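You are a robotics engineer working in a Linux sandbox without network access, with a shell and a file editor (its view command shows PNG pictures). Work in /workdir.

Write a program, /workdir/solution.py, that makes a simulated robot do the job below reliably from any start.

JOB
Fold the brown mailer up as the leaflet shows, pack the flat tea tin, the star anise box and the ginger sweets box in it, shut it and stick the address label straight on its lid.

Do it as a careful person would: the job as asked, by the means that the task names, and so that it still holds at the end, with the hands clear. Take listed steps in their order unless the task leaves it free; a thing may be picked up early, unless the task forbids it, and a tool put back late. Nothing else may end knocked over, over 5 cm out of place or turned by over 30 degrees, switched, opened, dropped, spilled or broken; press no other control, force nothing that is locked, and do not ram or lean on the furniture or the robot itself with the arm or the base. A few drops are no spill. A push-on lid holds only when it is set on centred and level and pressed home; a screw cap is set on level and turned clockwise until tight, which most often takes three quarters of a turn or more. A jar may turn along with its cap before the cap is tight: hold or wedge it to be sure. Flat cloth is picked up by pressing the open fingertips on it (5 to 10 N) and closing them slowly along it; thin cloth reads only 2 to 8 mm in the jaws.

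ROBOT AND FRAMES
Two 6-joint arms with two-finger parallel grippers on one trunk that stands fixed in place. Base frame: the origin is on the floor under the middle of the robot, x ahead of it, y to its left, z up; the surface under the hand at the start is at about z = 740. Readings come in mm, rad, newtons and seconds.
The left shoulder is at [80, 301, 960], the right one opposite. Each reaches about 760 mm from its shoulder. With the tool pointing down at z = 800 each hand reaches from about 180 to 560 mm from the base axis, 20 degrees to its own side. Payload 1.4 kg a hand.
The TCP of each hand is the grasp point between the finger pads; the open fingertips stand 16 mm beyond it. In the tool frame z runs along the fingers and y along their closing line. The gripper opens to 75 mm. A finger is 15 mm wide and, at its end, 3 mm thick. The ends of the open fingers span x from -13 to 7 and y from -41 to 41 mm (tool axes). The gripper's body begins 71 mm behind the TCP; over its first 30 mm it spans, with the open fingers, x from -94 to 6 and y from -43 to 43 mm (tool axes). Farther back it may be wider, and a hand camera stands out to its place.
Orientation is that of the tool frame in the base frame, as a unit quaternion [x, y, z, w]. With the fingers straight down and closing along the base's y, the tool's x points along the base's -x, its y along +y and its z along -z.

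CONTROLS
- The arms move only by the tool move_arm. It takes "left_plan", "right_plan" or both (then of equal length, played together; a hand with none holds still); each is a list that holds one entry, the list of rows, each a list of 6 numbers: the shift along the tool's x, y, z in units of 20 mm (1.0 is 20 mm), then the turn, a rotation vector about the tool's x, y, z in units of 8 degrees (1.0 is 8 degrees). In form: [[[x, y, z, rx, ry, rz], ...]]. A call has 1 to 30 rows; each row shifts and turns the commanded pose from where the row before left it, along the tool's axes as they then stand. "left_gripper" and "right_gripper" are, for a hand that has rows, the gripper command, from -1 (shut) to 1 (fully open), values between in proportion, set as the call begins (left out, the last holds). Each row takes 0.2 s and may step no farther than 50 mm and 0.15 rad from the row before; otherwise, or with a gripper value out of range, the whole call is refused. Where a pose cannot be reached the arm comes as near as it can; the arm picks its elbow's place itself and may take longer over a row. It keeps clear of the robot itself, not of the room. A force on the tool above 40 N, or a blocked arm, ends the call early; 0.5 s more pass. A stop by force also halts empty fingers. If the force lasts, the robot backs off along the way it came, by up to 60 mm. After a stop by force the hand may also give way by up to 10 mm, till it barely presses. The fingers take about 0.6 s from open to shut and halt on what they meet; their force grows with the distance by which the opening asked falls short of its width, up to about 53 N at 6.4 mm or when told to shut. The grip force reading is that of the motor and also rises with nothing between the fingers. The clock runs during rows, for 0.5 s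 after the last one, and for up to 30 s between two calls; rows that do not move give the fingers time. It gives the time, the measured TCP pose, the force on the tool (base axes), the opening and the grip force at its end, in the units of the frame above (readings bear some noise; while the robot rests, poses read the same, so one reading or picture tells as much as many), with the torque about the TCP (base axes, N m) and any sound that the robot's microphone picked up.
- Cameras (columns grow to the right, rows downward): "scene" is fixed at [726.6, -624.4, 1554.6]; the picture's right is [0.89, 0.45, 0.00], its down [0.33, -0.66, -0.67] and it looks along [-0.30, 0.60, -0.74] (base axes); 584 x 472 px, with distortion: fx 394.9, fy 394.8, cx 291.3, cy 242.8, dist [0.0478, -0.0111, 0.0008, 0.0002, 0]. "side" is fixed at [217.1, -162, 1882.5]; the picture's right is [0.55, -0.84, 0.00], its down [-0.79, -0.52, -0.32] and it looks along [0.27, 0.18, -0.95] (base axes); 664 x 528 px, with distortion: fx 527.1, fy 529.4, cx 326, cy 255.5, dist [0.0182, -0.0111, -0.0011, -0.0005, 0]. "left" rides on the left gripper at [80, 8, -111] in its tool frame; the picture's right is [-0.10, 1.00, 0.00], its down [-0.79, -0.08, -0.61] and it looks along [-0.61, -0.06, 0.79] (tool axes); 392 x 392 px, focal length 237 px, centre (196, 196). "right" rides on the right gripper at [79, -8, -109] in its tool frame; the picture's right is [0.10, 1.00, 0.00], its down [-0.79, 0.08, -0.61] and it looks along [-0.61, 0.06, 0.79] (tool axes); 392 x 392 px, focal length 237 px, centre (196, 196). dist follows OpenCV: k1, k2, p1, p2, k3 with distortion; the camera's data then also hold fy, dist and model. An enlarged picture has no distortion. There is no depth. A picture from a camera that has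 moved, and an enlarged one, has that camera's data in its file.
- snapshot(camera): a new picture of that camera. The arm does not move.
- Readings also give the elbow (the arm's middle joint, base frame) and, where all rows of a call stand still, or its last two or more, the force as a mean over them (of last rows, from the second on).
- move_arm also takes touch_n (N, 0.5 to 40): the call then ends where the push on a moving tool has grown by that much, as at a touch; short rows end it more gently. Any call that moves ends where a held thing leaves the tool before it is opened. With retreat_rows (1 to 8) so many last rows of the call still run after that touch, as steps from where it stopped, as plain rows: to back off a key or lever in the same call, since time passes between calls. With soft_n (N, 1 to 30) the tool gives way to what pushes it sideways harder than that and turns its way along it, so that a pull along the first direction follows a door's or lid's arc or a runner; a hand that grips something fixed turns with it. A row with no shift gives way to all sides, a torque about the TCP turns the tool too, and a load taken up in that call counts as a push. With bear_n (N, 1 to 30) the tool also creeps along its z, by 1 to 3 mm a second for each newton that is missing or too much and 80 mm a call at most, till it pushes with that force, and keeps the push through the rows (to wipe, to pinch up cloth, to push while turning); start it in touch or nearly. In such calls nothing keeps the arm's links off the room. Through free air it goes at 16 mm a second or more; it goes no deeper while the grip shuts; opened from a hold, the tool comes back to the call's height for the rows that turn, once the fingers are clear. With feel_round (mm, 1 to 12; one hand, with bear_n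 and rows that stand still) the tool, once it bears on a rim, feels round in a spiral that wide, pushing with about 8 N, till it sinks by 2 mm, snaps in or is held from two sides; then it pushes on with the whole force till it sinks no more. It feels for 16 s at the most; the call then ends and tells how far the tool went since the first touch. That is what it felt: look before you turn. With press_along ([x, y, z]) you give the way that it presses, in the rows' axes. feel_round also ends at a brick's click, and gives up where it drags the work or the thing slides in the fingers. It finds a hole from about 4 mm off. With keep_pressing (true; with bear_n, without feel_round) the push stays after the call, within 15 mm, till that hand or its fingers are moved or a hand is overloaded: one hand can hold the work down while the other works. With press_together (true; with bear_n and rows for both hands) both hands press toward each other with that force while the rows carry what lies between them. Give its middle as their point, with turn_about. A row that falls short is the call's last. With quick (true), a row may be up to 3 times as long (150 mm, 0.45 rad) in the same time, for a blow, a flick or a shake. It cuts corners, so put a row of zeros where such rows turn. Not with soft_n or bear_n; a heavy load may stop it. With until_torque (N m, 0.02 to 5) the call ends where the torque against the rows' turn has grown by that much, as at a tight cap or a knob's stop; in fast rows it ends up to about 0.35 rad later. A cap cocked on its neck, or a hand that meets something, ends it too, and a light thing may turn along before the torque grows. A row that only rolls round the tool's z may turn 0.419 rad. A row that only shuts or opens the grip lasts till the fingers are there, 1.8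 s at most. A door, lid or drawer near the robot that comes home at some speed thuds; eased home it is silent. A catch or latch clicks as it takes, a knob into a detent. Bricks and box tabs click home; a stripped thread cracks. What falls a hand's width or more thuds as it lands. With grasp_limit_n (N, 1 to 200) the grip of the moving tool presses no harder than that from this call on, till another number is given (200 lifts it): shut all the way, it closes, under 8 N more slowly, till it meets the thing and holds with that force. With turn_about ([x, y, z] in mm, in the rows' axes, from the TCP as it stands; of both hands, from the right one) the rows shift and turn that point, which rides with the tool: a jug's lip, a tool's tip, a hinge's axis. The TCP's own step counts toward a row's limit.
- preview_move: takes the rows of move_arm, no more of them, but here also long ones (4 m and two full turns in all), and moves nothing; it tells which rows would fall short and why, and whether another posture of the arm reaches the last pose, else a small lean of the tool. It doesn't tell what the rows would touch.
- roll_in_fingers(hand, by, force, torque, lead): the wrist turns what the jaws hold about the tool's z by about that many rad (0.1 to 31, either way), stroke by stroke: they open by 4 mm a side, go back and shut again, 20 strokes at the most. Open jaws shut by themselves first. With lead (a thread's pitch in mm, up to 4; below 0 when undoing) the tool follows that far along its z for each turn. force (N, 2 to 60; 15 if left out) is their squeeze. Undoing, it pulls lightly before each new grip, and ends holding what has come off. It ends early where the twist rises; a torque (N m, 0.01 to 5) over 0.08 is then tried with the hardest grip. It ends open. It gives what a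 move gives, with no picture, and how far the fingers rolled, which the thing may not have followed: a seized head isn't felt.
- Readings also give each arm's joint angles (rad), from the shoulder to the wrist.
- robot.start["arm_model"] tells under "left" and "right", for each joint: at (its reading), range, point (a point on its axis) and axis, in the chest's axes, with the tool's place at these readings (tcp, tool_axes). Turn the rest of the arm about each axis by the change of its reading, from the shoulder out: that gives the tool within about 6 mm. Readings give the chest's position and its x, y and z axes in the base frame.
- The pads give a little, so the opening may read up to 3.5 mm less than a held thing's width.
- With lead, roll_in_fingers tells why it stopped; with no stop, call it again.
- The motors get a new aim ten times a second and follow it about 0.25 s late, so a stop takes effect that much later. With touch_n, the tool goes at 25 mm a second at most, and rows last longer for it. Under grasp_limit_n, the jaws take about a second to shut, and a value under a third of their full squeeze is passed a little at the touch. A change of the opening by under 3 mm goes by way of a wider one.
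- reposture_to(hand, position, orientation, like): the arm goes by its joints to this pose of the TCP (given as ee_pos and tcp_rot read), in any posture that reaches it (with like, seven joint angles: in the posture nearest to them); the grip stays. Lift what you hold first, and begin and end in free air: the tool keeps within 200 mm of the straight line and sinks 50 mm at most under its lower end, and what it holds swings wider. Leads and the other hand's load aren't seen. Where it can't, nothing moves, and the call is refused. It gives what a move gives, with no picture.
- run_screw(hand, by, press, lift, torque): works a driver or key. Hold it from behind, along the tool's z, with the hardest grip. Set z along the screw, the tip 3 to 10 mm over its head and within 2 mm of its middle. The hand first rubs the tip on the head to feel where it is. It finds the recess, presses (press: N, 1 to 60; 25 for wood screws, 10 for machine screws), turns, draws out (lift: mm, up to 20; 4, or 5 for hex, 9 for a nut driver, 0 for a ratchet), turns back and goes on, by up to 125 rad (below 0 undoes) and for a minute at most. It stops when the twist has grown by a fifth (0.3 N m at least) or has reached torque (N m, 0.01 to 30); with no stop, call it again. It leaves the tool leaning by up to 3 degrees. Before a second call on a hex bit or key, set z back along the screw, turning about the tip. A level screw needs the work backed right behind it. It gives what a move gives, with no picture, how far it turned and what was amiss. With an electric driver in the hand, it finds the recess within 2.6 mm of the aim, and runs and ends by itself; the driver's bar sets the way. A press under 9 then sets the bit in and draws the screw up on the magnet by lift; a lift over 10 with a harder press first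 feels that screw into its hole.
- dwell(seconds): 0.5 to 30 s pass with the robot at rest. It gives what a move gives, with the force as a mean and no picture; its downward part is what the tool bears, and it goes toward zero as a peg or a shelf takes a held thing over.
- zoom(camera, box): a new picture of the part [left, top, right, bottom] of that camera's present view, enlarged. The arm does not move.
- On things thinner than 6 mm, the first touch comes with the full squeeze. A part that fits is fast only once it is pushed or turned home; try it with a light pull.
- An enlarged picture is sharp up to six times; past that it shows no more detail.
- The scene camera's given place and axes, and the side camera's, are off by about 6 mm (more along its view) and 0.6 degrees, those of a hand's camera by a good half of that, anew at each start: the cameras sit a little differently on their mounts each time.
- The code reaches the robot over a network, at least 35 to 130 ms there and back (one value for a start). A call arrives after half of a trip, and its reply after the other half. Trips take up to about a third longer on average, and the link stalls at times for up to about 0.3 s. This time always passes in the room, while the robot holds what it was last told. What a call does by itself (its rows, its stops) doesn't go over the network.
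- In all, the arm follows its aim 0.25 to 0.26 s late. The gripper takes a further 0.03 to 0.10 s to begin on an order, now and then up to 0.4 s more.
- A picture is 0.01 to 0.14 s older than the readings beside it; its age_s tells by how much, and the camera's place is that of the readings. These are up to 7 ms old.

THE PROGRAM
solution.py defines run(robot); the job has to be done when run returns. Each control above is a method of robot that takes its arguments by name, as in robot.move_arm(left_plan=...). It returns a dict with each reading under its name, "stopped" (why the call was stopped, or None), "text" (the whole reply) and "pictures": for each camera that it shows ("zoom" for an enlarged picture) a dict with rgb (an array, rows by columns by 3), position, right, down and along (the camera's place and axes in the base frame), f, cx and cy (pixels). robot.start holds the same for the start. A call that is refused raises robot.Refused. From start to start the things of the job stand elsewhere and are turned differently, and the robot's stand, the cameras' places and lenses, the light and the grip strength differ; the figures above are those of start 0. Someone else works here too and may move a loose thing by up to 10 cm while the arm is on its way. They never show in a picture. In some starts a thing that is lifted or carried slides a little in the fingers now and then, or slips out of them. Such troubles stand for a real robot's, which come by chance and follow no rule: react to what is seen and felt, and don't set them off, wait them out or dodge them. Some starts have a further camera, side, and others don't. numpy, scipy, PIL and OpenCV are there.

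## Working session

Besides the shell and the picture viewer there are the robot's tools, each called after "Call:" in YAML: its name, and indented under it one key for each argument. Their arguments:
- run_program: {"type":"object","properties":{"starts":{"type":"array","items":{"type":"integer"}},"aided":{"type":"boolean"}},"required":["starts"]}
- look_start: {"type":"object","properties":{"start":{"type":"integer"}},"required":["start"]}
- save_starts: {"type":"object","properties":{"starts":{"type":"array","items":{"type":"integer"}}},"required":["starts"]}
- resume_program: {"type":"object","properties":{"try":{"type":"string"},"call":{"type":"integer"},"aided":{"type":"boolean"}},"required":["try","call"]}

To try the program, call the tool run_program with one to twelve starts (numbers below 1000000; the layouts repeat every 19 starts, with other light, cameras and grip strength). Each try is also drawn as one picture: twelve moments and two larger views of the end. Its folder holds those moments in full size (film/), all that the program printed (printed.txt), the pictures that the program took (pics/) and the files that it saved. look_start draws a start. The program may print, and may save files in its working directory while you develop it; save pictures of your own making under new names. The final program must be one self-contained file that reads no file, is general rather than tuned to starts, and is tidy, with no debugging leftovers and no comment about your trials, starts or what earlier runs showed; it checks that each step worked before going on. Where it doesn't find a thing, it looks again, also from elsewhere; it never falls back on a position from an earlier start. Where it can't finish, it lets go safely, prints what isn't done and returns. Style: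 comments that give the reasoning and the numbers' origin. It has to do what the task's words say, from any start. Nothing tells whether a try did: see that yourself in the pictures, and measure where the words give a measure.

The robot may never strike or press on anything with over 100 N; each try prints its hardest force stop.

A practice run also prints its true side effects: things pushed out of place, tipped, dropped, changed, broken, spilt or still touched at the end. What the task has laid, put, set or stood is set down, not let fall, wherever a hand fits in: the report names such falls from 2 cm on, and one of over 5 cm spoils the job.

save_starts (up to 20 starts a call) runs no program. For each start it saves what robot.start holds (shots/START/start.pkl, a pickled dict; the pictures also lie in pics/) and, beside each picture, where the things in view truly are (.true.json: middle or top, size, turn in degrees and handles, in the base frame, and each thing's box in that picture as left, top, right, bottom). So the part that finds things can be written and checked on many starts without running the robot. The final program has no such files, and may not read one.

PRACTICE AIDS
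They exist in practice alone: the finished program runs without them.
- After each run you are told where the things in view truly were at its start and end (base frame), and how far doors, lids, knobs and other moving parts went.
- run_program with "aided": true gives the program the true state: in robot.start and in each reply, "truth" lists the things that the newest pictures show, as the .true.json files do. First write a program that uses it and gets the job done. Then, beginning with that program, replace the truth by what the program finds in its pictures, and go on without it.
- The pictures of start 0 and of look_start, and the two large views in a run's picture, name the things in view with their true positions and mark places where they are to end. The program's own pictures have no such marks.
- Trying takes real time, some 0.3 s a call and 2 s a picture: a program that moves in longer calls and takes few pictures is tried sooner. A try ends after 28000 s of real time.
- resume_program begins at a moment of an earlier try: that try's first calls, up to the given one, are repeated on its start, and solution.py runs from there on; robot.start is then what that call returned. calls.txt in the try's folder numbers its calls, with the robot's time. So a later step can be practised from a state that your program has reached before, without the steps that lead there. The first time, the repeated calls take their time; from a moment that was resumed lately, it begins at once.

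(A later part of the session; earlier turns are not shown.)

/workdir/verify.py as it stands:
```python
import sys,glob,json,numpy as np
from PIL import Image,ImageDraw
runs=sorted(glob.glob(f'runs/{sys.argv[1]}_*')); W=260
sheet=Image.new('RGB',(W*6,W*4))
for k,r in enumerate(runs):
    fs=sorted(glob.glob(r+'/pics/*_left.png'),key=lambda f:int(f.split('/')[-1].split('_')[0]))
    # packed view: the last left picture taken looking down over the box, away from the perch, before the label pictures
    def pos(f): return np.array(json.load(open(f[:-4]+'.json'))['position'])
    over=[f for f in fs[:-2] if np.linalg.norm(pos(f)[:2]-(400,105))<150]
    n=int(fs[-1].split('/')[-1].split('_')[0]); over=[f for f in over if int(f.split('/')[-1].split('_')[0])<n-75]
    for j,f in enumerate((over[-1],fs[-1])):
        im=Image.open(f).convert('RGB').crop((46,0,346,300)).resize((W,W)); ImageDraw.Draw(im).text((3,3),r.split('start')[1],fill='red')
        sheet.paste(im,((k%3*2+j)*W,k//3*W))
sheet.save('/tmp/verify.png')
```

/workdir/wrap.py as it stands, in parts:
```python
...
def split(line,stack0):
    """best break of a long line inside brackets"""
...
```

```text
truly, parts that move: brown mailer right front ear turns from 90 (shut) to 0 (open) degrees: 0 at the start, -11.1 to 149 on the way, 89.5 at the end; brown mailer right wall top turns from 90 (shut) to 0 (open) degrees: -0 at the start, -0 to 97.6 on the way, 82.1 at the end; brown mailer right inner wall turns from 90 (shut) to 0 (open) degrees: 0 at the start, 0 to 98.7 on the way, 97.3 at the end; brown mailer right outer wall turns from 90 (shut) to 0 (open) degrees: 0 at the start, -0.7 to 90.4 on the way, 89.7 at the end; brown mailer front wall turns from 90 (shut) to 0 (open) degrees: 0 at the start, -0.1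 to 141.7 on the way, 88.4 at the end; brown mailer right back ear turns from 90 (shut) to 0 (open) degrees: 0 at the start, -25.6 to 141.4 on the way, 89.5 at the end; brown mailer left front ear turns from 90 (shut) to 0 (open) degrees: 0 at the start, -11.1 to 145.9 on the way, 89.5 at the end; brown mailer back wall turns from 90 (shut) to 0 (open) degrees: 0 at the start, -0.4 to 147.1 on the way, 91.1 at the end

start 183: the program ran to its end; ended at 1427 s after 628 calls; force stops 0; side effects: none; picture: runs/071_start183/film.png
truly, at the start (base frame, mm): brown mailer middle [344.0, 91.0, 741.0], turned -97.0 degrees; flat tea tin middle [301.0, 560.0, 748.0], turned -135.0 degrees; brown mailer inside top [348.0, 91.0, 743.0], turned -97.0 degrees; star anise box middle [436.0, 432.0, 748.0], turned 154.0 degrees; ginger sweets box middle [563.0, 283.0, 748.0], turned 60.0 degrees; address label middle [409.0, -267.0, 815.0], turned -65.0 degrees; brown mailer right front ear middle [239.0, -13.0, 741.0], turned to -0.0 degrees (shut 90.0, open 0.0); brown mailer right outer wall middle [329.0, -36.0, 741.0], turned to -0.0 degrees (shut 90.0, open 0.0); brown mailer right wall top middle [325.0, -73.0, 741.0], turned to 0.0 degrees (shut 90.0, open 0.0); brown mailer right inner wall middle [320.0, -110.0, 741.0], turned to 0.0 degrees (shut 90.0, open 0.0); brown mailer front wall middle [252.0, 102.0, 741.0], turned to 0.0 degrees (shut 90.0, open 0.0); brown mailer right back ear middle [422.0, -35.0, 741.0], turned to 0.0 degrees (shut 90.0, open 0.0); brown mailer left inner wall middle [368.0, 293.0, 741.0], turned to 0.0 degrees (shut 90.0, open 0.0); brown mailer left wall top middle [364.0, 256.0, 741.0], turned to 0.0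 degrees (shut 90.0, open 0.0); brown mailer back wall middle [437.0, 80.0, 741.0], turned to -0.0 degrees (shut 90.0, open 0.0); brown mailer left front ear middle [266.0, 218.0, 741.0], turned to -0.0 degrees (shut 90.0, open 0.0)
truly, at the end (base frame, mm): brown mailer middle [412.0, 107.0, 741.0], turned -70.0 degrees; flat tea tin middle [420.0, 76.0, 751.0], turned 109.0 degrees; brown mailer inside top [415.0, 108.0, 743.0], turned -70.0 degrees; star anise box middle [402.0, 136.0, 751.0], turned 109.0 degrees; ginger sweets box middle [411.0, 110.0, 768.0], turned 109.0 degrees; address label middle [422.0, 86.0, 810.0], turned -69.0 degrees; brown mailer left wall top middle [381.0, 192.0, 811.0], turned to 82.6 degrees (shut 90.0, open 0.0); brown mailer left front ear middle [350.0, 181.0, 775.0], turned to 89.5 degrees (shut 90.0, open 0.0); brown mailer left lid wing middle [385.0, 185.0, 782.0], turned to 89.2 degrees (shut 90.0, open 0.0); brown mailer left outer wall middle [380.0, 195.0, 776.0], turned to 89.6 degrees (shut 90.0, open 0.0); brown mailer left inner wall middle [382.0, 188.0, 777.0], turned to 96.8 degrees (shut 90.0, open 0.0); brown mailer right wall top middle [442.0, 22.0, 811.0], turned to 81.9 degrees (shut 90.0, open 0.0); brown mailer left back ear middle [411.0, 203.0, 774.0], turned to 89.5 degrees (shut 90.0, open 0.0); brown mailer right front ear middle [411.0, 11.0, 775.0], turned to 89.5 degrees (shut 90.0, open 0.0); brown mailer lid middle [412.0, 107.0, 808.0], turned to 91.2 degrees (shut 90.0, open 0.0); brown mailer front wall middle [356.0, 87.0, 776.0], turned to 89.1 degrees (shut 90.0, open 0.0)
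truly, parts that move: brown mailer right front ear turns from 90 (shut) to 0 (open) degrees: -0 at the start, -15 to 149.9 on the way, 89.5 at the end; brown mailer right outer wall turns from 90 (shut) to 0 (open) degrees: -0 at the start, -0.2 to 90.4 on the way, 89.7 at the end; brown mailer right wall top turns from 90 (shut) to 0 (open) degrees: 0 at the start, 0 to 98.6 on the way, 81.9 at the end; brown mailer right inner wall turns from 90 (shut) to 0 (open) degrees: 0 at the start, -0.1 to 108.7 on the way, 97.4 at the end; brown mailer front wall turns from 90 (shut) to 0 (open) degrees: 0 at the start, 0 to 143.5 on the way, 89.1 at the end; brown mailer right back ear turns from 90 (shut) to 0 (open) degrees: 0 at the start, -27.8 to 138.6 on the way, 89.5 at the end; brown mailer left inner wall turns from 90 (shut) to 0 (open) degrees: 0 at the start, 0 to 109.7 on the way, 96.8 at the end; brown mailer left wall top turns from 90 (shut) to 0 (open) degrees: 0 at the start, 0 to 98.8 on the way, 82.6 at the end

start 184: the program ran to its end; ended at 1363 s after 595 calls; force stops 0; side effects: none; picture: runs/071_start184/film.png
truly, at the start (base frame, mm): brown mailer middle [415.0, 121.0, 741.0], turned -56.0 degrees; flat tea tin middle [324.0, 440.0, 748.0], turned 125.0 degrees; brown mailer inside top [419.0, 123.0, 743.0], turned -56.0 degrees; star anise box middle [439.0, 518.0, 748.0], turned 131.0 degrees; ginger sweets box middle [440.0, 415.0, 748.0], turned 176.0 degrees; address label middle [313.0, -247.0, 815.0], turned -99.0 degrees; brown mailer front wall middle [338.0, 69.0, 741.0], turned to 0.0 degrees (shut 90.0, open 0.0); brown mailer right front ear middle [403.0, -27.0, 741.0], turned to -0.0 degrees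 (shut 90.0, open 0.0); brown mailer left front ear middle [274.0, 166.0, 741.0], turned to -0.0 degrees (shut 90.0, open 0.0); brown mailer left inner wall middle [303.0, 290.0, 741.0], turned to 0.0 degrees (shut 90.0, open 0.0); brown mailer left wall top middle [323.0, 259.0, 741.0], turned to 0.0 degrees (shut 90.0, open 0.0); brown mailer left outer wall middle [344.0, 227.0, 741.0], turned to -0.0 degrees (shut 90.0, open 0.0); brown mailer right outer wall middle [486.0, 14.0, 741.0], turned to -0.0 degrees (shut 90.0, open 0.0); brown mailer left back ear middle [427.0, 269.0, 741.0], turned to 0.0 degrees (shut 90.0, open 0.0); brown mailer right wall top middle [507.0, -17.0, 741.0], turned to 0.0 degrees (shut 90.0, open 0.0); label feeder middle [351.0, -253.0, 777.0], turned -99.0 degrees
truly, at the end (base frame, mm): brown mailer middle [401.0, 108.0, 741.0], turned -70.0 degrees; flat tea tin middle [409.0, 83.0, 751.0], turned 111.0 degrees; brown mailer inside top [405.0, 110.0, 743.0], turned -70.0 degrees; star anise box middle [387.0, 143.0, 751.0], turned 110.0 degrees; ginger sweets box middle [399.0, 114.0, 768.0], turned 110.0 degrees; address label middle [409.0, 90.0, 810.0], turned -68.0 degrees; brown mailer left wall top middle [370.0, 193.0, 811.0], turned to 81.8 degrees (shut 90.0, open 0.0); brown mailer left front ear middle [339.0, 181.0, 775.0], turned to 89.5 degrees (shut 90.0, open 0.0); brown mailer left lid wing middle [374.0, 186.0, 782.0], turned to 89.2 degrees (shut 90.0, open 0.0); brown mailer left outer wall middle [369.0, 196.0, 776.0], turned to 89.7 degrees (shut 90.0, open 0.0); brown mailer left inner wall middle [371.0, 189.0, 778.0], turned to 97.6 degrees (shut 90.0, open 0.0); brown mailer right wall top middle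 [433.0, 24.0, 811.0], turned to 81.5 degrees (shut 90.0, open 0.0); brown mailer left back ear middle [400.0, 204.0, 774.0], turned to 89.5 degrees (shut 90.0, open 0.0); brown mailer right front ear middle [401.0, 12.0, 775.0], turned to 89.5 degrees (shut 90.0, open 0.0); brown mailer lid middle [402.0, 108.0, 808.0], turned to 91.2 degrees (shut 90.0, open 0.0); brown mailer front wall middle [345.0, 88.0, 776.0], turned to 88.2 degrees (shut 90.0, open 0.0)
truly, parts that move: brown mailer front wall turns from 90 (shut) to 0 (open) degrees: 0 at the start, 0 to 142.3 on the way, 88.2 at the end; brown mailer right front ear turns from 90 (shut) to 0 (open) degrees: -0 at the start, -12.4 to 153.6 on the way, 89.5 at the end; brown mailer left front ear turns from 90 (shut) to 0 (open) degrees: -0 at the start, -12.4 to 145.7 on the way, 89.5 at the end; brown mailer left inner wall turns from 90 (shut) to 0 (open) degrees: 0 at the start, -0.1 to 110.2 on the way, 97.6 at the end; brown mailer left wall top turns from 90 (shut) to 0 (open) degrees: 0 at the start, 0 to 98.3 on the way, 81.8 at the end; brown mailer left outer wall turns from 90 (shut) to 0 (open) degrees: -0 at the start, -0 to 90.4 on the way, 89.7 at the end; brown mailer right outer wall turns from 90 (shut) to 0 (open) degrees: -0 at the start, -0.8 to 90.4 on the way, 89.7 at the end; brown mailer left back ear turns from 90 (shut) to 0 (open) degrees: 0 at the start, -24.1 to 141.8 on the way, 89.5 at the end

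start 185: the program ran to its end; ended at 1423 s after 629 calls; force stops 0; side effects: none; picture: runs/071_start185/film.png
truly, at the start (base frame, mm): brown mailer middle [430.0, -9.0, 741.0], turned -54.0 degrees; flat tea tin middle [415.0, 314.0, 748.0], turned 75.0 degrees; brown mailer inside top [434.0, -7.0, 743.0], turned -54.0 degrees; star anise box middle [641.0, 396.0, 748.0], turned 110.0 degrees; ginger sweets box middle [612.0, 282.0, 748.0], turned -71.0 degrees; address label middle [378.0, -316.0, 815.0], turned -55.0 degrees; label feeder middle [410.0, -294.0, 777.0], turned -55.0 degrees; brown mailer right front ear middle [424.0, -157.0, 741.0], turned to -0.0 degrees (shut 90.0, open 0.0); brown mailer right inner wall middle [549.0, -173.0, 741.0], turned to 0.0 degrees (shut 90.0, open 0.0); brown mailer front wall middle [355.0, -63.0, 741.0], turned to 0.0 degrees (shut 90.0, open 0.0); brown mailer right wall top middle [528.0, -143.0, 741.0], turned to 0.0 degrees (shut 90.0, open 0.0); brown mailer left inner wall middle [311.0, 156.0, 741.0], turned to -0.0 degrees (shut 90.0, open 0.0)
truly, at the end (base frame, mm): brown mailer middle [397.0, 110.0, 741.0], turned -72.0 degrees; flat tea tin middle [405.0, 79.0, 751.0], turned 111.0 degrees; brown mailer inside top [401.0, 112.0, 743.0], turned -72.0 degrees; star anise box middle [382.0, 138.0, 751.0], turned 109.0 degrees; ginger sweets box middle [392.0, 112.0, 768.0], turned -71.0 degrees; address label middle [401.0, 91.0, 810.0], turned -71.0 degrees; brown mailer left wall top middle [369.0, 196.0, 811.0], turned to 81.6 degrees (shut 90.0, open 0.0); brown mailer left front ear middle [336.0, 185.0, 776.0], turned to 89.5 degrees (shut 90.0, open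 0.0); brown mailer left lid wing middle [372.0, 189.0, 782.0], turned to 89.2 degrees (shut 90.0, open 0.0); brown mailer left outer wall middle [368.0, 199.0, 776.0], turned to 89.7 degrees (shut 90.0, open 0.0); brown mailer left inner wall middle [370.0, 192.0, 778.0], turned to 97.7 degrees (shut 90.0, open 0.0); brown mailer right wall top middle [426.0, 25.0, 811.0], turned to 84.0 degrees (shut 90.0, open 0.0); brown mailer left back ear middle [399.0, 206.0, 774.0], turned to 89.5 degrees (shut 90.0, open 0.0); brown mailer right front ear middle [393.0, 14.0, 776.0], turned to 89.5 degrees (shut 90.0, open 0.0); brown mailer lid middle [397.0, 110.0, 808.0], turned to 91.2 degrees (shut 90.0, open 0.0); brown mailer right lid wing middle [423.0, 35.0, 783.0], turned to 94.7 degrees (shut 90.0, open 0.0)
truly, parts that move: brown mailer right front ear turns from 90 (shut) to 0 (open) degrees: -0 at the start, -11.3 to 149.4 on the way, 89.5 at the end; brown mailer right inner wall turns from 90 (shut) to 0 (open) degrees: 0 at the start, 0 to 97.4 on the way, 95.4 at the end; brown mailer front wall turns from 90 (shut) to 0 (open) degrees: 0 at the start, 0 to 141.8 on the way, 87.4 at the end; brown mailer right wall top turns from 90 (shut) to 0 (open) degrees: 0 at the start, 0 to 98.2 on the way, 84 at the end; brown mailer left inner wall turns from 90 (shut) to 0 (open) degrees: -0 at the start, -0 to 110 on the way, 97.7 at the end; brown mailer right outer wall turns from 90 (shut) to 0 (open) degrees: -0 at the start, -0.3 to 90.4 on the way, 89.6 at the end; brown mailer left front ear turns from 90 (shut) to 0 (open) degrees: -0 at the start, -11.3 to 152.7 on the way, 89.5 at the end; brown mailer left outer wall turns from 90 (shut) to 0 (open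) degrees: -0 at the start, -0 to 90.4 on the way, 89.7 at the end

start 186: the program ran to its end; ended at 1472 s after 655 calls; force stops 0; side effects: none; picture: runs/071_start186/film.png
truly, at the start (base frame, mm): brown mailer middle [434.0, 121.0, 741.0], turned -132.0 degrees; flat tea tin middle [455.0, 430.0, 748.0], turned 75.0 degrees; brown mailer inside top [437.0, 118.0, 743.0], turned -132.0 degrees; star anise box middle [658.0, 333.0, 748.0], turned 83.0 degrees; ginger sweets box middle [711.0, 171.0, 748.0], turned -53.0 degrees; address label middle [513.0, -286.0, 815.0], turned -93.0 degrees; brown mailer right inner wall middle [298.0, -30.0, 741.0], turned to 0.0 degrees (shut 90.0, open 0.0); brown mailer right wall top middle [323.0, -3.0, 741.0], turned to -0.0 degrees (shut 90.0, open 0.0); brown mailer right outer wall middle [348.0, 26.0, 741.0], turned to -0.0 degrees (shut 90.0, open 0.0); brown mailer right front ear middle [287.0, 96.0, 741.0], turned to -0.0 degrees (shut 90.0, open 0.0); brown mailer front wall middle [364.0, 183.0, 741.0], turned to 0.0 degrees (shut 90.0, open 0.0); brown mailer right back ear middle [425.0, -27.0, 741.0], turned to 0.0 degrees (shut 90.0, open 0.0); brown mailer left front ear middle [443.0, 269.0, 741.0], turned to -0.0 degrees (shut 90.0, open 0.0); brown mailer left outer wall middle [519.0, 216.0, 741.0], turned to -0.0 degrees (shut 90.0, open 0.0); brown mailer right lid wing middle [500.0, -83.0, 741.0], turned to 0.0 degrees (shut 90.0, open 0.0); brown mailer back wall middle [503.0, 58.0, 741.0], turned to -0.0 degrees (shut 90.0, open 0.0)
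truly, at the end (base frame, mm): brown mailer middle [407.0, 106.0, 741.0], turned -69.0 degrees; flat tea tin middle [417.0, 77.0, 751.0], turned 112.0 degrees; brown mailer inside top [410.0, 108.0, 743.0], turned -69.0 degrees; star anise box middle [394.0, 136.0, 751.0], turned 111.0 degrees; ginger sweets box middle [404.0, 109.0, 768.0], turned -68.0 degrees; address label middle [414.0, 87.0, 810.0], turned -67.0 degrees; brown mailer left wall top middle [374.0, 190.0, 811.0], turned to 82.0 degrees (shut 90.0, open 0.0); brown mailer left front ear middle [343.0, 178.0, 775.0], turned to 89.5 degrees (shut 90.0, open 0.0); brown mailer left outer wall middle [372.0, 193.0, 776.0], turned to 89.7 degrees (shut 90.0, open 0.0); brown mailer left lid wing middle [378.0, 181.0, 783.0], turned to 94.5 degrees (shut 90.0, open 0.0); brown mailer left inner wall middle [375.0, 187.0, 777.0], turned to 97.3 degrees (shut 90.0, open 0.0); brown mailer left back ear middle [403.0, 202.0, 774.0], turned to 89.5 degrees (shut 90.0, open 0.0); brown mailer right wall top middle [440.0, 22.0, 811.0], turned to 81.0 degrees (shut 90.0, open 0.0); brown mailer right front ear middle [409.0, 10.0, 775.0], turned to 89.5 degrees (shut 90.0, open 0.0); brown mailer lid middle [407.0, 106.0, 808.0], turned to 91.2 degrees (shut 90.0, open 0.0); brown mailer front wall middle [351.0, 84.0, 776.0], turned to 89.1 degrees (shut 90.0, open 0.0)
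truly, parts that move: brown mailer right inner wall turns from 90 (shut) to 0 (open) degrees: 0 at the start, 0 to 111.2 on the way, 98.3 at the end; brown mailer right wall top turns from 90 (shut) to 0 (open) degrees: -0 at the start, -0 to 99.2 on the way, 81 at the end; brown mailer right outer wall turns from 90 (shut) to 0 (open) degrees: -0 at the start, -0.3 to 90.4 on the way, 89.7 at the end; brown mailer right front ear turns from 90 (shut) to 0 (open) degrees: -0 at the start, -9.5 to 146.2 on the way, 89.5 at the end; brown mailer front wall turns from 90 (shut) to 0 (open) degrees: 0 at the start, 0 to 141 on the way, 89.1 at the end; brown mailer right back ear turns from 90 (shut) to 0 (open) degrees: 0 at the start, -26.7 to 136.4 on the way, 89.5 at the end; brown mailer left front ear turns from 90 (shut) to 0 (open) degrees: -0 at the start, -9.5 to 151.3 on the way, 89.5 at the end; brown mailer left outer wall turns from 90 (shut) to 0 (open) degrees: -0 at the start, -0 to 90.4 on the way, 89.7 at the end

start 38000: the program ran to its end; ended at 1646 s after 724 calls; force stops 0; side effects: none; picture: runs/071_start38000/film.png
truly, at the start (base frame, mm): brown mailer middle [465.0, 142.0, 741.0], turned 118.0 degrees; flat tea tin middle [429.0, 566.0, 748.0], turned 43.0 degrees; brown mailer inside top [461.0, 140.0, 743.0], turned 118.0 degrees; star anise box middle [354.0, 437.0, 748.0], turned 95.0 degrees; ginger sweets box middle [568.0, 418.0, 748.0], turned -177.0 degrees; address label middle [527.0, -213.0, 815.0], turned -126.0 degrees; brown mailer lid middle [300.0, 56.0, 741.0], turned to -0.0 degrees (shut 90.0, open 0.0); brown mailer tuck flap middle [222.0, 15.0, 741.0], turned to -0.0 degrees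 (shut 90.0, open 0.0); brown mailer right back ear middle [329.0, 202.0, 741.0], turned to 0.0 degrees (shut 90.0, open 0.0); brown mailer left lid wing middle [350.0, -40.0, 741.0], turned to 0.0 degrees (shut 90.0, open 0.0); brown mailer right inner wall middle [370.0, 322.0, 741.0], turned to 0.0 degrees (shut 90.0, open 0.0); brown mailer right wall top middle [388.0, 289.0, 741.0], turned to 0.0 degrees (shut 90.0, open 0.0); brown mailer right lid wing middle [250.0, 151.0, 741.0], turned to 0.0 degrees (shut 90.0, open 0.0); brown mailer back wall middle [382.0, 99.0, 741.0], turned to -0.0 degrees (shut 90.0, open 0.0); brown mailer right outer wall middle [405.0, 255.0, 741.0], turned to -0.0 degrees (shut 90.0, open 0.0); brown mailer left back ear middle [437.0, -4.0, 741.0], turned to 0.0 degrees (shut 90.0, open 0.0)
truly, at the end (base frame, mm): brown mailer middle [401.0, 108.0, 741.0], turned -70.0 degrees; flat tea tin middle [409.0, 77.0, 751.0], turned 109.0 degrees; brown mailer inside top [404.0, 110.0, 743.0], turned -70.0 degrees; star anise box middle [390.0, 138.0, 751.0], turned 107.0 degrees; ginger sweets box middle [399.0, 112.0, 768.0], turned 109.0 degrees; address label middle [404.0, 89.0, 810.0], turned -69.0 degrees; brown mailer left wall top middle [370.0, 193.0, 811.0], turned to 81.5 degrees (shut 90.0, open 0.0); brown mailer left front ear middle [339.0, 182.0, 775.0], turned to 89.5 degrees (shut 90.0, open 0.0); brown mailer left lid wing middle [374.0, 186.0, 783.0], turned to 90.7 degrees (shut 90.0, open 0.0); brown mailer left outer wall middle [369.0, 196.0, 776.0], turned to 89.7 degrees (shut 90.0, open 0.0); brown mailer left inner wall middle [372.0, 190.0, 778.0], turned to 97.9 degrees (shut 90.0, open 0.0); brown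 mailer right wall top middle [431.0, 23.0, 811.0], turned to 80.9 degrees (shut 90.0, open 0.0); brown mailer left back ear middle [401.0, 204.0, 774.0], turned to 89.5 degrees (shut 90.0, open 0.0); brown mailer right front ear middle [399.0, 12.0, 775.0], turned to 89.5 degrees (shut 90.0, open 0.0); brown mailer lid middle [401.0, 108.0, 808.0], turned to 91.1 degrees (shut 90.0, open 0.0); brown mailer right lid wing middle [429.0, 31.0, 783.0], turned to 89.2 degrees (shut 90.0, open 0.0)
truly, parts that move: brown mailer lid turns from 90 (shut) to 0 (open) degrees: -0 at the start, -14.2 to 91.2 on the way, 91.1 at the end; brown mailer tuck flap turns from 90 (shut) to 0 (open) degrees: -0 at the start, -2 to 133.1 on the way, 88.5 at the end; brown mailer right back ear turns from 90 (shut) to 0 (open) degrees: 0 at the start, -24.8 to 145.5 on the way, 89.5 at the end; brown mailer left lid wing turns from 90 (shut) to 0 (open) degrees: 0 at the start, -20.8 to 153.2 on the way, 90.7 at the end; brown mailer right inner wall turns from 90 (shut) to 0 (open) degrees: 0 at the start, 0 to 110 on the way, 98.4 at the end; brown mailer right wall top turns from 90 (shut) to 0 (open) degrees: 0 at the start, -0.3 to 97.2 on the way, 80.9 at the end; brown mailer right lid wing turns from 90 (shut) to 0 (open) degrees: 0 at the start, -3.8 to 150.3 on the way, 89.2 at the end; brown mailer back wall turns from 90 (shut) to 0 (open) degrees: -0 at the start, -0.4 to 146.8 on the way, 91.1 at the end

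start 247018: the program ran to its end; ended at 1633 s after 746 calls; force stops 1, the hardest at 42 N; side effects: none; picture: runs/071_start247018/film.png
truly, at the start (base frame, mm): brown mailer middle [496.0, 230.0, 741.0], turned 164.0 degrees; flat tea tin middle [309.0, 488.0, 748.0], turned -35.0 degrees; brown mailer inside top [495.0, 226.0, 743.0], turned 164.0 degrees; star anise box middle [415.0, 584.0, 748.0], turned 31.0 degrees; ginger sweets box middle [548.0, 422.0, 748.0], turned -14.0 degrees; address label middle [504.0, -234.0, 815.0], turned -108.0 degrees; brown mailer right lid wing middle [340.0, 82.0, 741.0], turned to 0.0 degrees (shut 90.0, open 0.0); brown mailer right inner wall middle [301.0, 287.0, 741.0], turned to 0.0 degrees (shut 90.0, open 0.0); brown mailer right back ear middle [358.0, 174.0, 741.0], turned to 0.0 degrees (shut 90.0, open 0.0); brown mailer tuck flap middle [419.0, -33.0, 741.0], turned to -0.0 degrees (shut 90.0, open 0.0); brown mailer right wall top middle [337.0, 276.0, 741.0], turned to 0.0 degrees (shut 90.0, open 0.0); brown mailer lid middle [444.0, 52.0, 741.0], turned to -0.0 degrees (shut 90.0, open 0.0); brown mailer right front ear middle [410.0, 351.0, 741.0], turned to -0.0 degrees (shut 90.0, open 0.0); brown mailer right outer wall middle [373.0, 266.0, 741.0], turned to -0.0 degrees (shut 90.0, open 0.0); brown mailer back wall middle [470.0, 140.0, 741.0], turned to -0.0 degrees (shut 90.0, open 0.0); brown mailer left lid wing middle [547.0, 21.0, 741.0], turned to 0.0 degrees (shut 90.0, open 0.0)
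truly, at the end (base frame, mm): brown mailer middle [399.0, 110.0, 741.0], turned -70.0 degrees; flat tea tin middle [408.0, 80.0, 751.0], turned -70.0 degrees; brown mailer inside top [402.0, 111.0, 743.0], turned -70.0 degrees; star anise box middle [387.0, 140.0, 751.0], turned -70.0 degrees; ginger sweets box middle [394.0, 112.0, 768.0], turned -71.0 degrees; address label middle [403.0, 91.0, 812.0], turned -69.0 degrees; brown mailer left wall top middle [368.0, 195.0, 811.0], turned to 82.5 degrees (shut 90.0, open 0.0); brown mailer left lid wing middle [371.0, 187.0, 785.0], turned to 89.2 degrees (shut 90.0, open 0.0); brown mailer left front ear middle [337.0, 183.0, 775.0], turned to 89.5 degrees (shut 90.0, open 0.0); brown mailer left outer wall middle [367.0, 198.0, 776.0], turned to 89.6 degrees (shut 90.0, open 0.0); brown mailer left inner wall middle [370.0, 191.0, 777.0], turned to 96.9 degrees (shut 90.0, open 0.0); brown mailer right wall top middle [429.0, 25.0, 811.0], turned to 80.4 degrees (shut 90.0, open 0.0); brown mailer left back ear middle [398.0, 205.0, 774.0], turned to 89.5 degrees (shut 90.0, open 0.0); brown mailer right front ear middle [397.0, 14.0, 775.0], turned to 89.5 degrees (shut 90.0, open 0.0); brown mailer lid middle [399.0, 110.0, 810.0], turned to 89.0 degrees (shut 90.0, open 0.0); brown mailer right lid wing middle [426.0, 34.0, 785.0], turned to 92.8 degrees (shut 90.0, open 0.0)
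truly, parts that move: brown mailer right lid wing turns from 90 (shut) to 0 (open) degrees: 0 at the start, -0.1 to 156.6 on the way, 92.8 at the end; brown mailer right inner wall turns from 90 (shut) to 0 (open) degrees: 0 at the start, 0 to 111.9 on the way, 98.9 at the end; brown mailer right back ear turns from 90 (shut) to 0 (open) degrees: 0 at the start, -40 to 145.3 on the way, 89.5 at the end; brown mailer tuck flap turns from 90 (shut) to 0 (open) degrees: -0 at the start, -0.1 to 135.7 on the way, 90.6 at the end; brown mailer right wall top turns from 90 (shut) to 0 (open) degrees: 0 at the start, -0.4 to 99.1 on the way, 80.4 at the end; brown mailer lid turns from 90 (shut) to 0 (open) degrees: -0 at the start, -14 to 91.2 on the way, 89 at the end; brown mailer right front ear turns from 90 (shut) to 0 (open) degrees: -0 at the start, -12.2 to 151.4 on the way, 89.5 at the end; brown mailer right outer wall turns from 90 (shut) to 0 (open) degrees: -0 at the start, -0.6 to 90.4 on the way, 89.7 at the end

start 570011: the program ran to its end; ended at 222 s after 106 calls; force stops 0; side effects: none; picture: runs/071_start570011/film.png
truly, at the start (base frame, mm): brown mailer middle [459.0, 90.0, 742.0], turned -118.0 degrees; flat tea tin middle [569.0, 395.0, 748.0], turned 111.0 degrees; brown mailer inside top [462.0, 88.0, 743.0], turned -118.0 degrees; star anise box middle [414.0, 466.0, 748.0], turned 112.0 degrees; ginger sweets box middle [760.0, 323.0, 748.0], turned -29.0 degrees; address label middle [452.0, -264.0, 815.0], turned -110.0 degrees; brown mailer right front ear middle [322.0, 32.0, 741.0], turned to 0.0 degrees (shut 90.0, open 0.0); brown mailer left front ear middle [433.0, 236.0, 742.0], turned to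 0.0 degrees (shut 90.0, open 0.0); brown mailer right inner wall middle [362.0, -88.0, 742.0], turned to 0.0 degrees (shut 90.0, open 0.0); brown mailer right wall top middle [380.0, -56.0, 742.0], turned to -0.0 degrees (shut 90.0, open 0.0); brown mailer right outer wall middle [398.0, -22.0, 742.0], turned to 0.0 degrees (shut 90.0, open 0.0); brown mailer front wall middle [377.0, 135.0, 742.0], turned to 0.0 degrees (shut 90.0, open 0.0); brown mailer left outer wall middle [520.0, 203.0, 742.0], turned to -0.0 degrees (shut 90.0, open 0.0); brown mailer left wall top middle [538.0, 236.0, 742.0], turned to 0.0 degrees (shut 90.0, open 0.0); brown mailer left inner wall middle [555.0, 269.0, 741.0], turned to 0.0 degrees (shut 90.0, open 0.0); brown mailer right back ear middle [484.0, -56.0, 742.0], turned to 0.0 degrees (shut 90.0, open 0.0)
truly, at the end (base frame, mm): brown mailer middle [459.0, 90.0, 742.0], turned -118.0 degrees; flat tea tin middle [569.0, 395.0, 748.0], turned 111.0 degrees; brown mailer inside top [462.0, 88.0, 743.0], turned -118.0 degrees; star anise box middle [414.0, 466.0, 748.0], turned 112.0 degrees; ginger sweets box middle [852.0, 301.0, 748.0], turned -33.0 degrees; address label middle [452.0, -264.0, 815.0], turned -110.0 degrees; brown mailer right inner wall middle [362.0, -88.0, 742.0], turned to 0.0 degrees (shut 90.0, open 0.0); brown mailer right wall top middle [380.0, -56.0, 742.0], turned to -0.0 degrees (shut 90.0, open 0.0); brown mailer right outer wall middle [398.0, -22.0, 742.0], turned to 0.0 degrees (shut 90.0, open 0.0); brown mailer right front ear middle [322.0, 32.0, 741.0], turned to 0.0 degrees (shut 90.0, open 0.0); brown mailer left front ear middle [433.0, 236.0, 742.0], turned to 0.0 degrees (shut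 90.0, open 0.0); brown mailer front wall middle [377.0, 135.0, 742.0], turned to 0.0 degrees (shut 90.0, open 0.0); brown mailer right back ear middle [484.0, -56.0, 742.0], turned to 0.0 degrees (shut 90.0, open 0.0); brown mailer left outer wall middle [520.0, 203.0, 742.0], turned to -0.0 degrees (shut 90.0, open 0.0); label feeder middle [488.0, -277.0, 777.0], turned -110.0 degrees; brown mailer left wall top middle [538.0, 236.0, 742.0], turned to 0.0 degrees (shut 90.0, open 0.0)
truly, parts that move: brown mailer right front ear turns from 90 (shut) to 0 (open) degrees: 0 at the start, 0 to 0 on the way, 0 at the end; brown mailer left front ear turns from 90 (shut) to 0 (open) degrees: 0 at the start, 0 to 0 on the way, 0 at the end; brown mailer right inner wall turns from 90 (shut) to 0 (open) degrees: 0 at the start, 0 to 0 on the way, 0 at the end; brown mailer right wall top turns from 90 (shut) to 0 (open) degrees: -0 at the start, -0 to -0 on the way, -0 at the end; brown mailer right outer wall turns from 90 (shut) to 0 (open) degrees: 0 at the start, 0 to 0 on the way, 0 at the end; brown mailer front wall turns from 90 (shut) to 0 (open) degrees: 0 at the start, 0 to 0 on the way, 0 at the end; brown mailer left outer wall turns from 90 (shut) to 0 (open) degrees: -0 at the start, -0 to -0 on the way, -0 at the end; brown mailer left wall top turns from 90 (shut) to 0 (open) degrees: 0 at the start, 0 to 0 on the way, 0 at the end
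Stopped, as the left hand has no room to reach the ginger sweets box. Not done: folding the mailer up, packing it, shutting it, sticking the label on.

start 760007: the program ran to its end; ended at 1401 s after 604 calls; force stops 0; side effects: none; picture: runs/071_start760007/film.png
truly, at the start (base frame, mm): brown mailer middle [458.0, 29.0, 741.0], turned -120.0 degrees; flat tea tin middle [430.0, 321.0, 748.0], turned -175.0 degrees; brown mailer inside top [461.0, 27.0, 743.0], turned -120.0 degrees; star anise box middle [531.0, 455.0, 748.0], turned 111.0 degrees; ginger sweets box middle [657.0, 446.0, 748.0], turned -27.0 degrees; address label middle [507.0, -356.0, 815.0], turned -69.0 degrees; brown mailer left front ear middle [437.0, 176.0, 741.0], turned to -0.0 degrees (shut 90.0, open 0.0); label feeder middle [542.0, -343.0, 777.0], turned -69.0 degrees; brown mailer front wall middle [377.0, 76.0, 741.0], turned to 0.0 degrees (shut 90.0, open 0.0); brown mailer right inner wall middle [356.0, -146.0, 741.0], turned to 0.0 degrees (shut 90.0, open 0.0); brown mailer left outer wall middle [522.0, 140.0, 741.0], turned to -0.0 degrees (shut 90.0, open 0.0); brown mailer left wall top middle [541.0, 173.0, 741.0], turned to 0.0 degrees (shut 90.0, open 0.0); brown mailer right wall top middle [375.0, -114.0, 741.0], turned to 0.0 degrees (shut 90.0, open 0.0); brown mailer left inner wall middle [560.0, 205.0, 741.0], turned to 0.0 degrees (shut 90.0, open 0.0); brown mailer right front ear middle [320.0, -25.0, 741.0], turned to -0.0 degrees (shut 90.0, open 0.0); brown mailer right outer wall middle [394.0, -81.0, 741.0], turned to -0.0 degrees (shut 90.0, open 0.0)
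truly, at the end (base frame, mm): brown mailer middle [392.0, 109.0, 741.0], turned -70.0 degrees; flat tea tin middle [400.0, 73.0, 751.0], turned -70.0 degrees; brown mailer inside top [396.0, 110.0, 743.0], turned -70.0 degrees; star anise box middle [380.0, 136.0, 751.0], turned 109.0 degrees; ginger sweets box middle [390.0, 108.0, 768.0], turned -70.0 degrees; address label middle [404.0, 88.0, 814.0], turned -69.0 degrees; brown mailer left wall top middle [361.0, 193.0, 811.0], turned to 82.8 degrees (shut 90.0, open 0.0); brown mailer left lid wing middle [363.0, 185.0, 786.0], turned to 91.1 degrees (shut 90.0, open 0.0); brown mailer left front ear middle [330.0, 182.0, 775.0], turned to 89.5 degrees (shut 90.0, open 0.0); brown mailer left outer wall middle [359.0, 196.0, 776.0], turned to 89.6 degrees (shut 90.0, open 0.0); brown mailer left inner wall middle [362.0, 190.0, 777.0], turned to 96.6 degrees (shut 90.0, open 0.0); brown mailer right wall top middle [424.0, 24.0, 811.0], turned to 81.6 degrees (shut 90.0, open 0.0); brown mailer left back ear middle [391.0, 204.0, 774.0], turned to 89.5 degrees (shut 90.0, open 0.0); brown mailer right front ear middle [393.0, 13.0, 775.0], turned to 89.5 degrees (shut 90.0, open 0.0); brown mailer lid middle [392.0, 109.0, 812.0], turned to 87.4 degrees (shut 90.0, open 0.0); brown mailer right lid wing middle [420.0, 33.0, 786.0], turned to 92.5 degrees (shut 90.0, open 0.0)
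truly, parts that move: brown mailer left front ear turns from 90 (shut) to 0 (open) degrees: -0 at the start, -14.2 to 145.7 on the way, 89.5 at the end; brown mailer front wall turns from 90 (shut) to 0 (open) degrees: 0 at the start, 0 to 143.2 on the way, 89.1 at the end; brown mailer right inner wall turns from 90 (shut) to 0 (open) degrees: 0 at the start, 0 to 104.8 on the way, 97.7 at the end; brown mailer left outer wall turns from 90 (shut) to 0 (open) degrees: -0 at the start, -0.1 to 90.4 on the way, 89.6 at the end; brown mailer left wall top turns from 90 (shut) to 0 (open) degrees: 0 at the start, 0 to 98.6 on the way, 82.8 at the end; brown mailer right wall top turns from 90 (shut) to 0 (open) degrees: 0 at the start, 0 to 98.8 on the way, 81.6 at the end; brown mailer left inner wall turns from 90 (shut) to 0 (open) degrees: 0 at the start, -0.1 to 100 on the way, 96.6 at the end; brown mailer right front ear turns from 90 (shut) to 0 (open) degrees: -0 at the start, -14.2 to 146.1 on the way, 89.5 at the end

start 950003: the program ran to its end; ended at 1385 s after 625 calls; force stops 0; side effects: none; picture: runs/071_start950003/film.png
truly, at the start (base frame, mm): brown mailer middle [358.0, -37.0, 741.0], turned -121.0 degrees; flat tea tin middle [669.0, 366.0, 748.0], turned -148.0 degrees; brown mailer inside top [361.0, -39.0, 743.0], turned -121.0 degrees; star anise box middle [335.0, 222.0, 748.0], turned -156.0 degrees; ginger sweets box middle [485.0, 285.0, 748.0], turned -82.0 degrees; address label middle [328.0, -391.0, 815.0], turned -99.0 degrees; brown mailer right front ear middle [219.0, -90.0, 741.0], turned to -0.0 degrees (shut 90.0, open 0.0); brown mailer front wall middle [278.0, 10.0, 741.0], turned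 to 0.0 degrees (shut 90.0, open 0.0); brown mailer right outer wall middle [293.0, -147.0, 741.0], turned to -0.0 degrees (shut 90.0, open 0.0); brown mailer right wall top middle [273.0, -180.0, 741.0], turned to 0.0 degrees (shut 90.0, open 0.0); brown mailer right inner wall middle [255.0, -212.0, 741.0], turned to 0.0 degrees (shut 90.0, open 0.0); brown mailer left front ear middle [338.0, 110.0, 741.0], turned to -0.0 degrees (shut 90.0, open 0.0); brown mailer right back ear middle [378.0, -184.0, 741.0], turned to 0.0 degrees (shut 90.0, open 0.0); brown mailer back wall middle [439.0, -85.0, 741.0], turned to -0.0 degrees (shut 90.0, open 0.0); brown mailer left inner wall middle [461.0, 138.0, 741.0], turned to 0.0 degrees (shut 90.0, open 0.0); brown mailer left wall top middle [442.0, 105.0, 741.0], turned to 0.0 degrees (shut 90.0, open 0.0)
truly, at the end (base frame, mm): brown mailer middle [399.0, 107.0, 741.0], turned -72.0 degrees; flat tea tin middle [407.0, 76.0, 751.0], turned -71.0 degrees; brown mailer inside top [403.0, 109.0, 743.0], turned -72.0 degrees; ginger sweets box middle [395.0, 110.0, 768.0], turned -72.0 degrees; address label middle [410.0, 85.0, 812.0], turned -71.0 degrees; brown mailer left wall top middle [371.0, 193.0, 811.0], turned to 82.4 degrees (shut 90.0, open 0.0); brown mailer left lid wing middle [374.0, 186.0, 784.0], turned to 89.2 degrees (shut 90.0, open 0.0); brown mailer left front ear middle [340.0, 183.0, 775.0], turned to 89.5 degrees (shut 90.0, open 0.0); brown mailer left outer wall middle [370.0, 196.0, 776.0], turned to 89.6 degrees (shut 90.0, open 0.0); brown mailer left inner wall middle [372.0, 189.0, 777.0], turned to 97.0 degrees (shut 90.0, open 0.0); brown mailer right wall top middle [428.0, 22.0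, 811.0], turned to 81.3 degrees (shut 90.0, open 0.0); brown mailer left back ear middle [401.0, 203.0, 774.0], turned to 89.5 degrees (shut 90.0, open 0.0); brown mailer right front ear middle [396.0, 11.0, 775.0], turned to 89.5 degrees (shut 90.0, open 0.0); brown mailer lid middle [400.0, 107.0, 810.0], turned to 89.6 degrees (shut 90.0, open 0.0); brown mailer right lid wing middle [425.0, 30.0, 784.0], turned to 92.2 degrees (shut 90.0, open 0.0); brown mailer tuck flap middle [346.0, 90.0, 778.0], turned to 90.1 degrees (shut 90.0, open 0.0)
truly, parts that move: brown mailer right front ear turns from 90 (shut) to 0 (open) degrees: -0 at the start, -10.6 to 149.5 on the way, 89.5 at the end; brown mailer front wall turns from 90 (shut) to 0 (open) degrees: 0 at the start, 0 to 141.5 on the way, 89.1 at the end; brown mailer right outer wall turns from 90 (shut) to 0 (open) degrees: -0 at the start, -0.4 to 90.4 on the way, 89.7 at the end; brown mailer right wall top turns from 90 (shut) to 0 (open) degrees: 0 at the start, 0 to 98.7 on the way, 81.3 at the end; brown mailer right inner wall turns from 90 (shut) to 0 (open) degrees: 0 at the start, 0 to 101.1 on the way, 98 at the end; brown mailer left front ear turns from 90 (shut) to 0 (open) degrees: -0 at the start, -10.6 to 153.2 on the way, 89.5 at the end; brown mailer right back ear turns from 90 (shut) to 0 (open) degrees: 0 at the start, -27.2 to 143.5 on the way, 89.5 at the end; brown mailer back wall turns from 90 (shut) to 0 (open) degrees: -0 at the start, -0.4 to 147.6 on the way, 91.1 at the end
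```

```bash
cd /workdir; sed -i "s/^runs=sorted(glob.glob(f'runs\/{sys.argv\[1\]}_\*'))/runs=[r for r in sorted(glob.glob(f'runs\/{sys.argv[1]}_*')) if not open(r+'\/printed.txt').read()]/" verify.py; python3 verify.py 071; python3 - <<'EOF'
from PIL import Image,ImageDraw
import glob,json
im=Image.open('/tmp/verify.png'); im.resize((1170,780)).save('/tmp/verify.png')
fs=sorted(glob.glob('/workdir/runs/071_start570011/pics/*_left.png'),key=lambda f:int(f.split('/')[-1].split('_')[0]))
print([(f.split('/')[-1][:3],[round(v) for v in json.load(open(f[:-4]+'.json'))['position']]) for f in fs[-6:]])
EOF
tail -22 runs/071_start570011/calls.txt | tr '\n' ';'
```

```text
[('080', [239, 267, 959]), ('111', [212, 367, 1040]), ('121', [442, 311, 1019]), ('123', [495, 299, 971]), ('125', [216, 367, 1040]), ('129', [216, 367, 1040])]
85 190.0 s move_arm;86 194.2 s move_arm;87 194.4 s snapshot;88 194.5 s snapshot;89 194.6 s zoom;90 194.7 s zoom;91 201.9 s move_arm;92 204.7 s move_arm;93 209.9 s move_arm;94 213.1 s move_arm;95 213.2 s snapshot;96 214.8 s move_arm;97 214.9 s snapshot;98 219.8 s move_arm;99 220.0 s snapshot;100 220.1 s snapshot;101 220.2 s zoom;102 220.4 s zoom;103 221.7 s snapshot;104 221.8 s snapshot;105 222.0 s zoom;106 222.1 s zoom;
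```

View /tmp/verify.png

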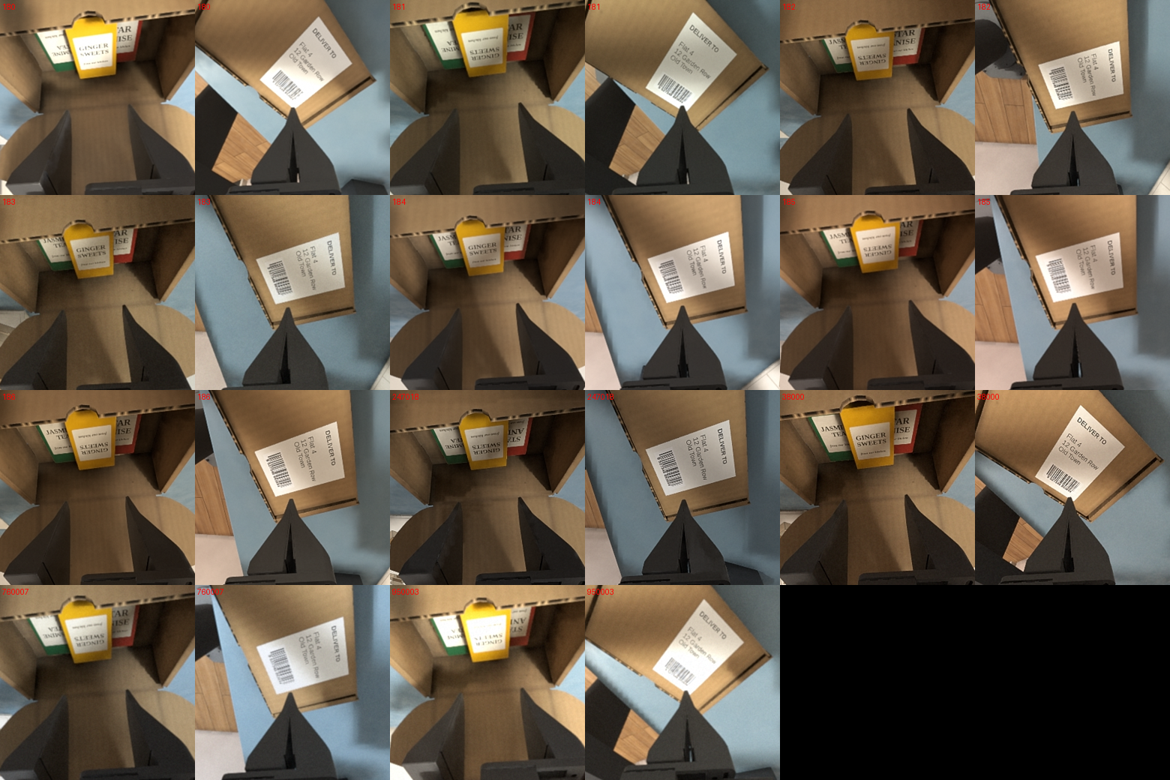

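View /workdir/runs/071_start570011/film.png

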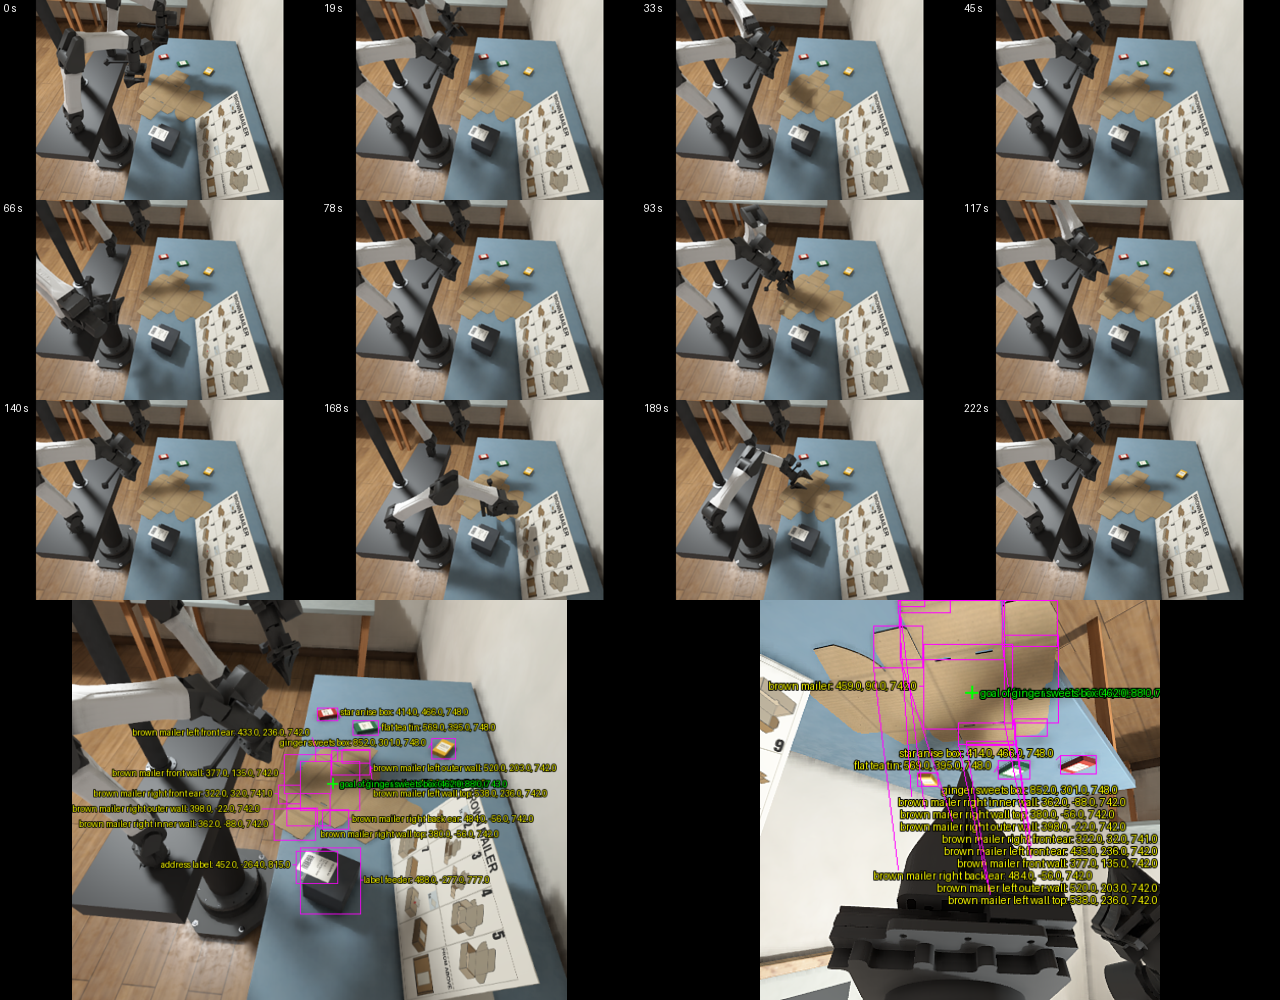

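```bash
cd /workdir && cmp solution.py /tmp/solution_v2.py && echo same; python3 -m py_compile solution.py && echo ok; wc -l solution.py; grep -nE "open\(|truth|pickle|imwrite|\.save\(" solution.py | head
```

```text
same
ok
2368 solution.py
```

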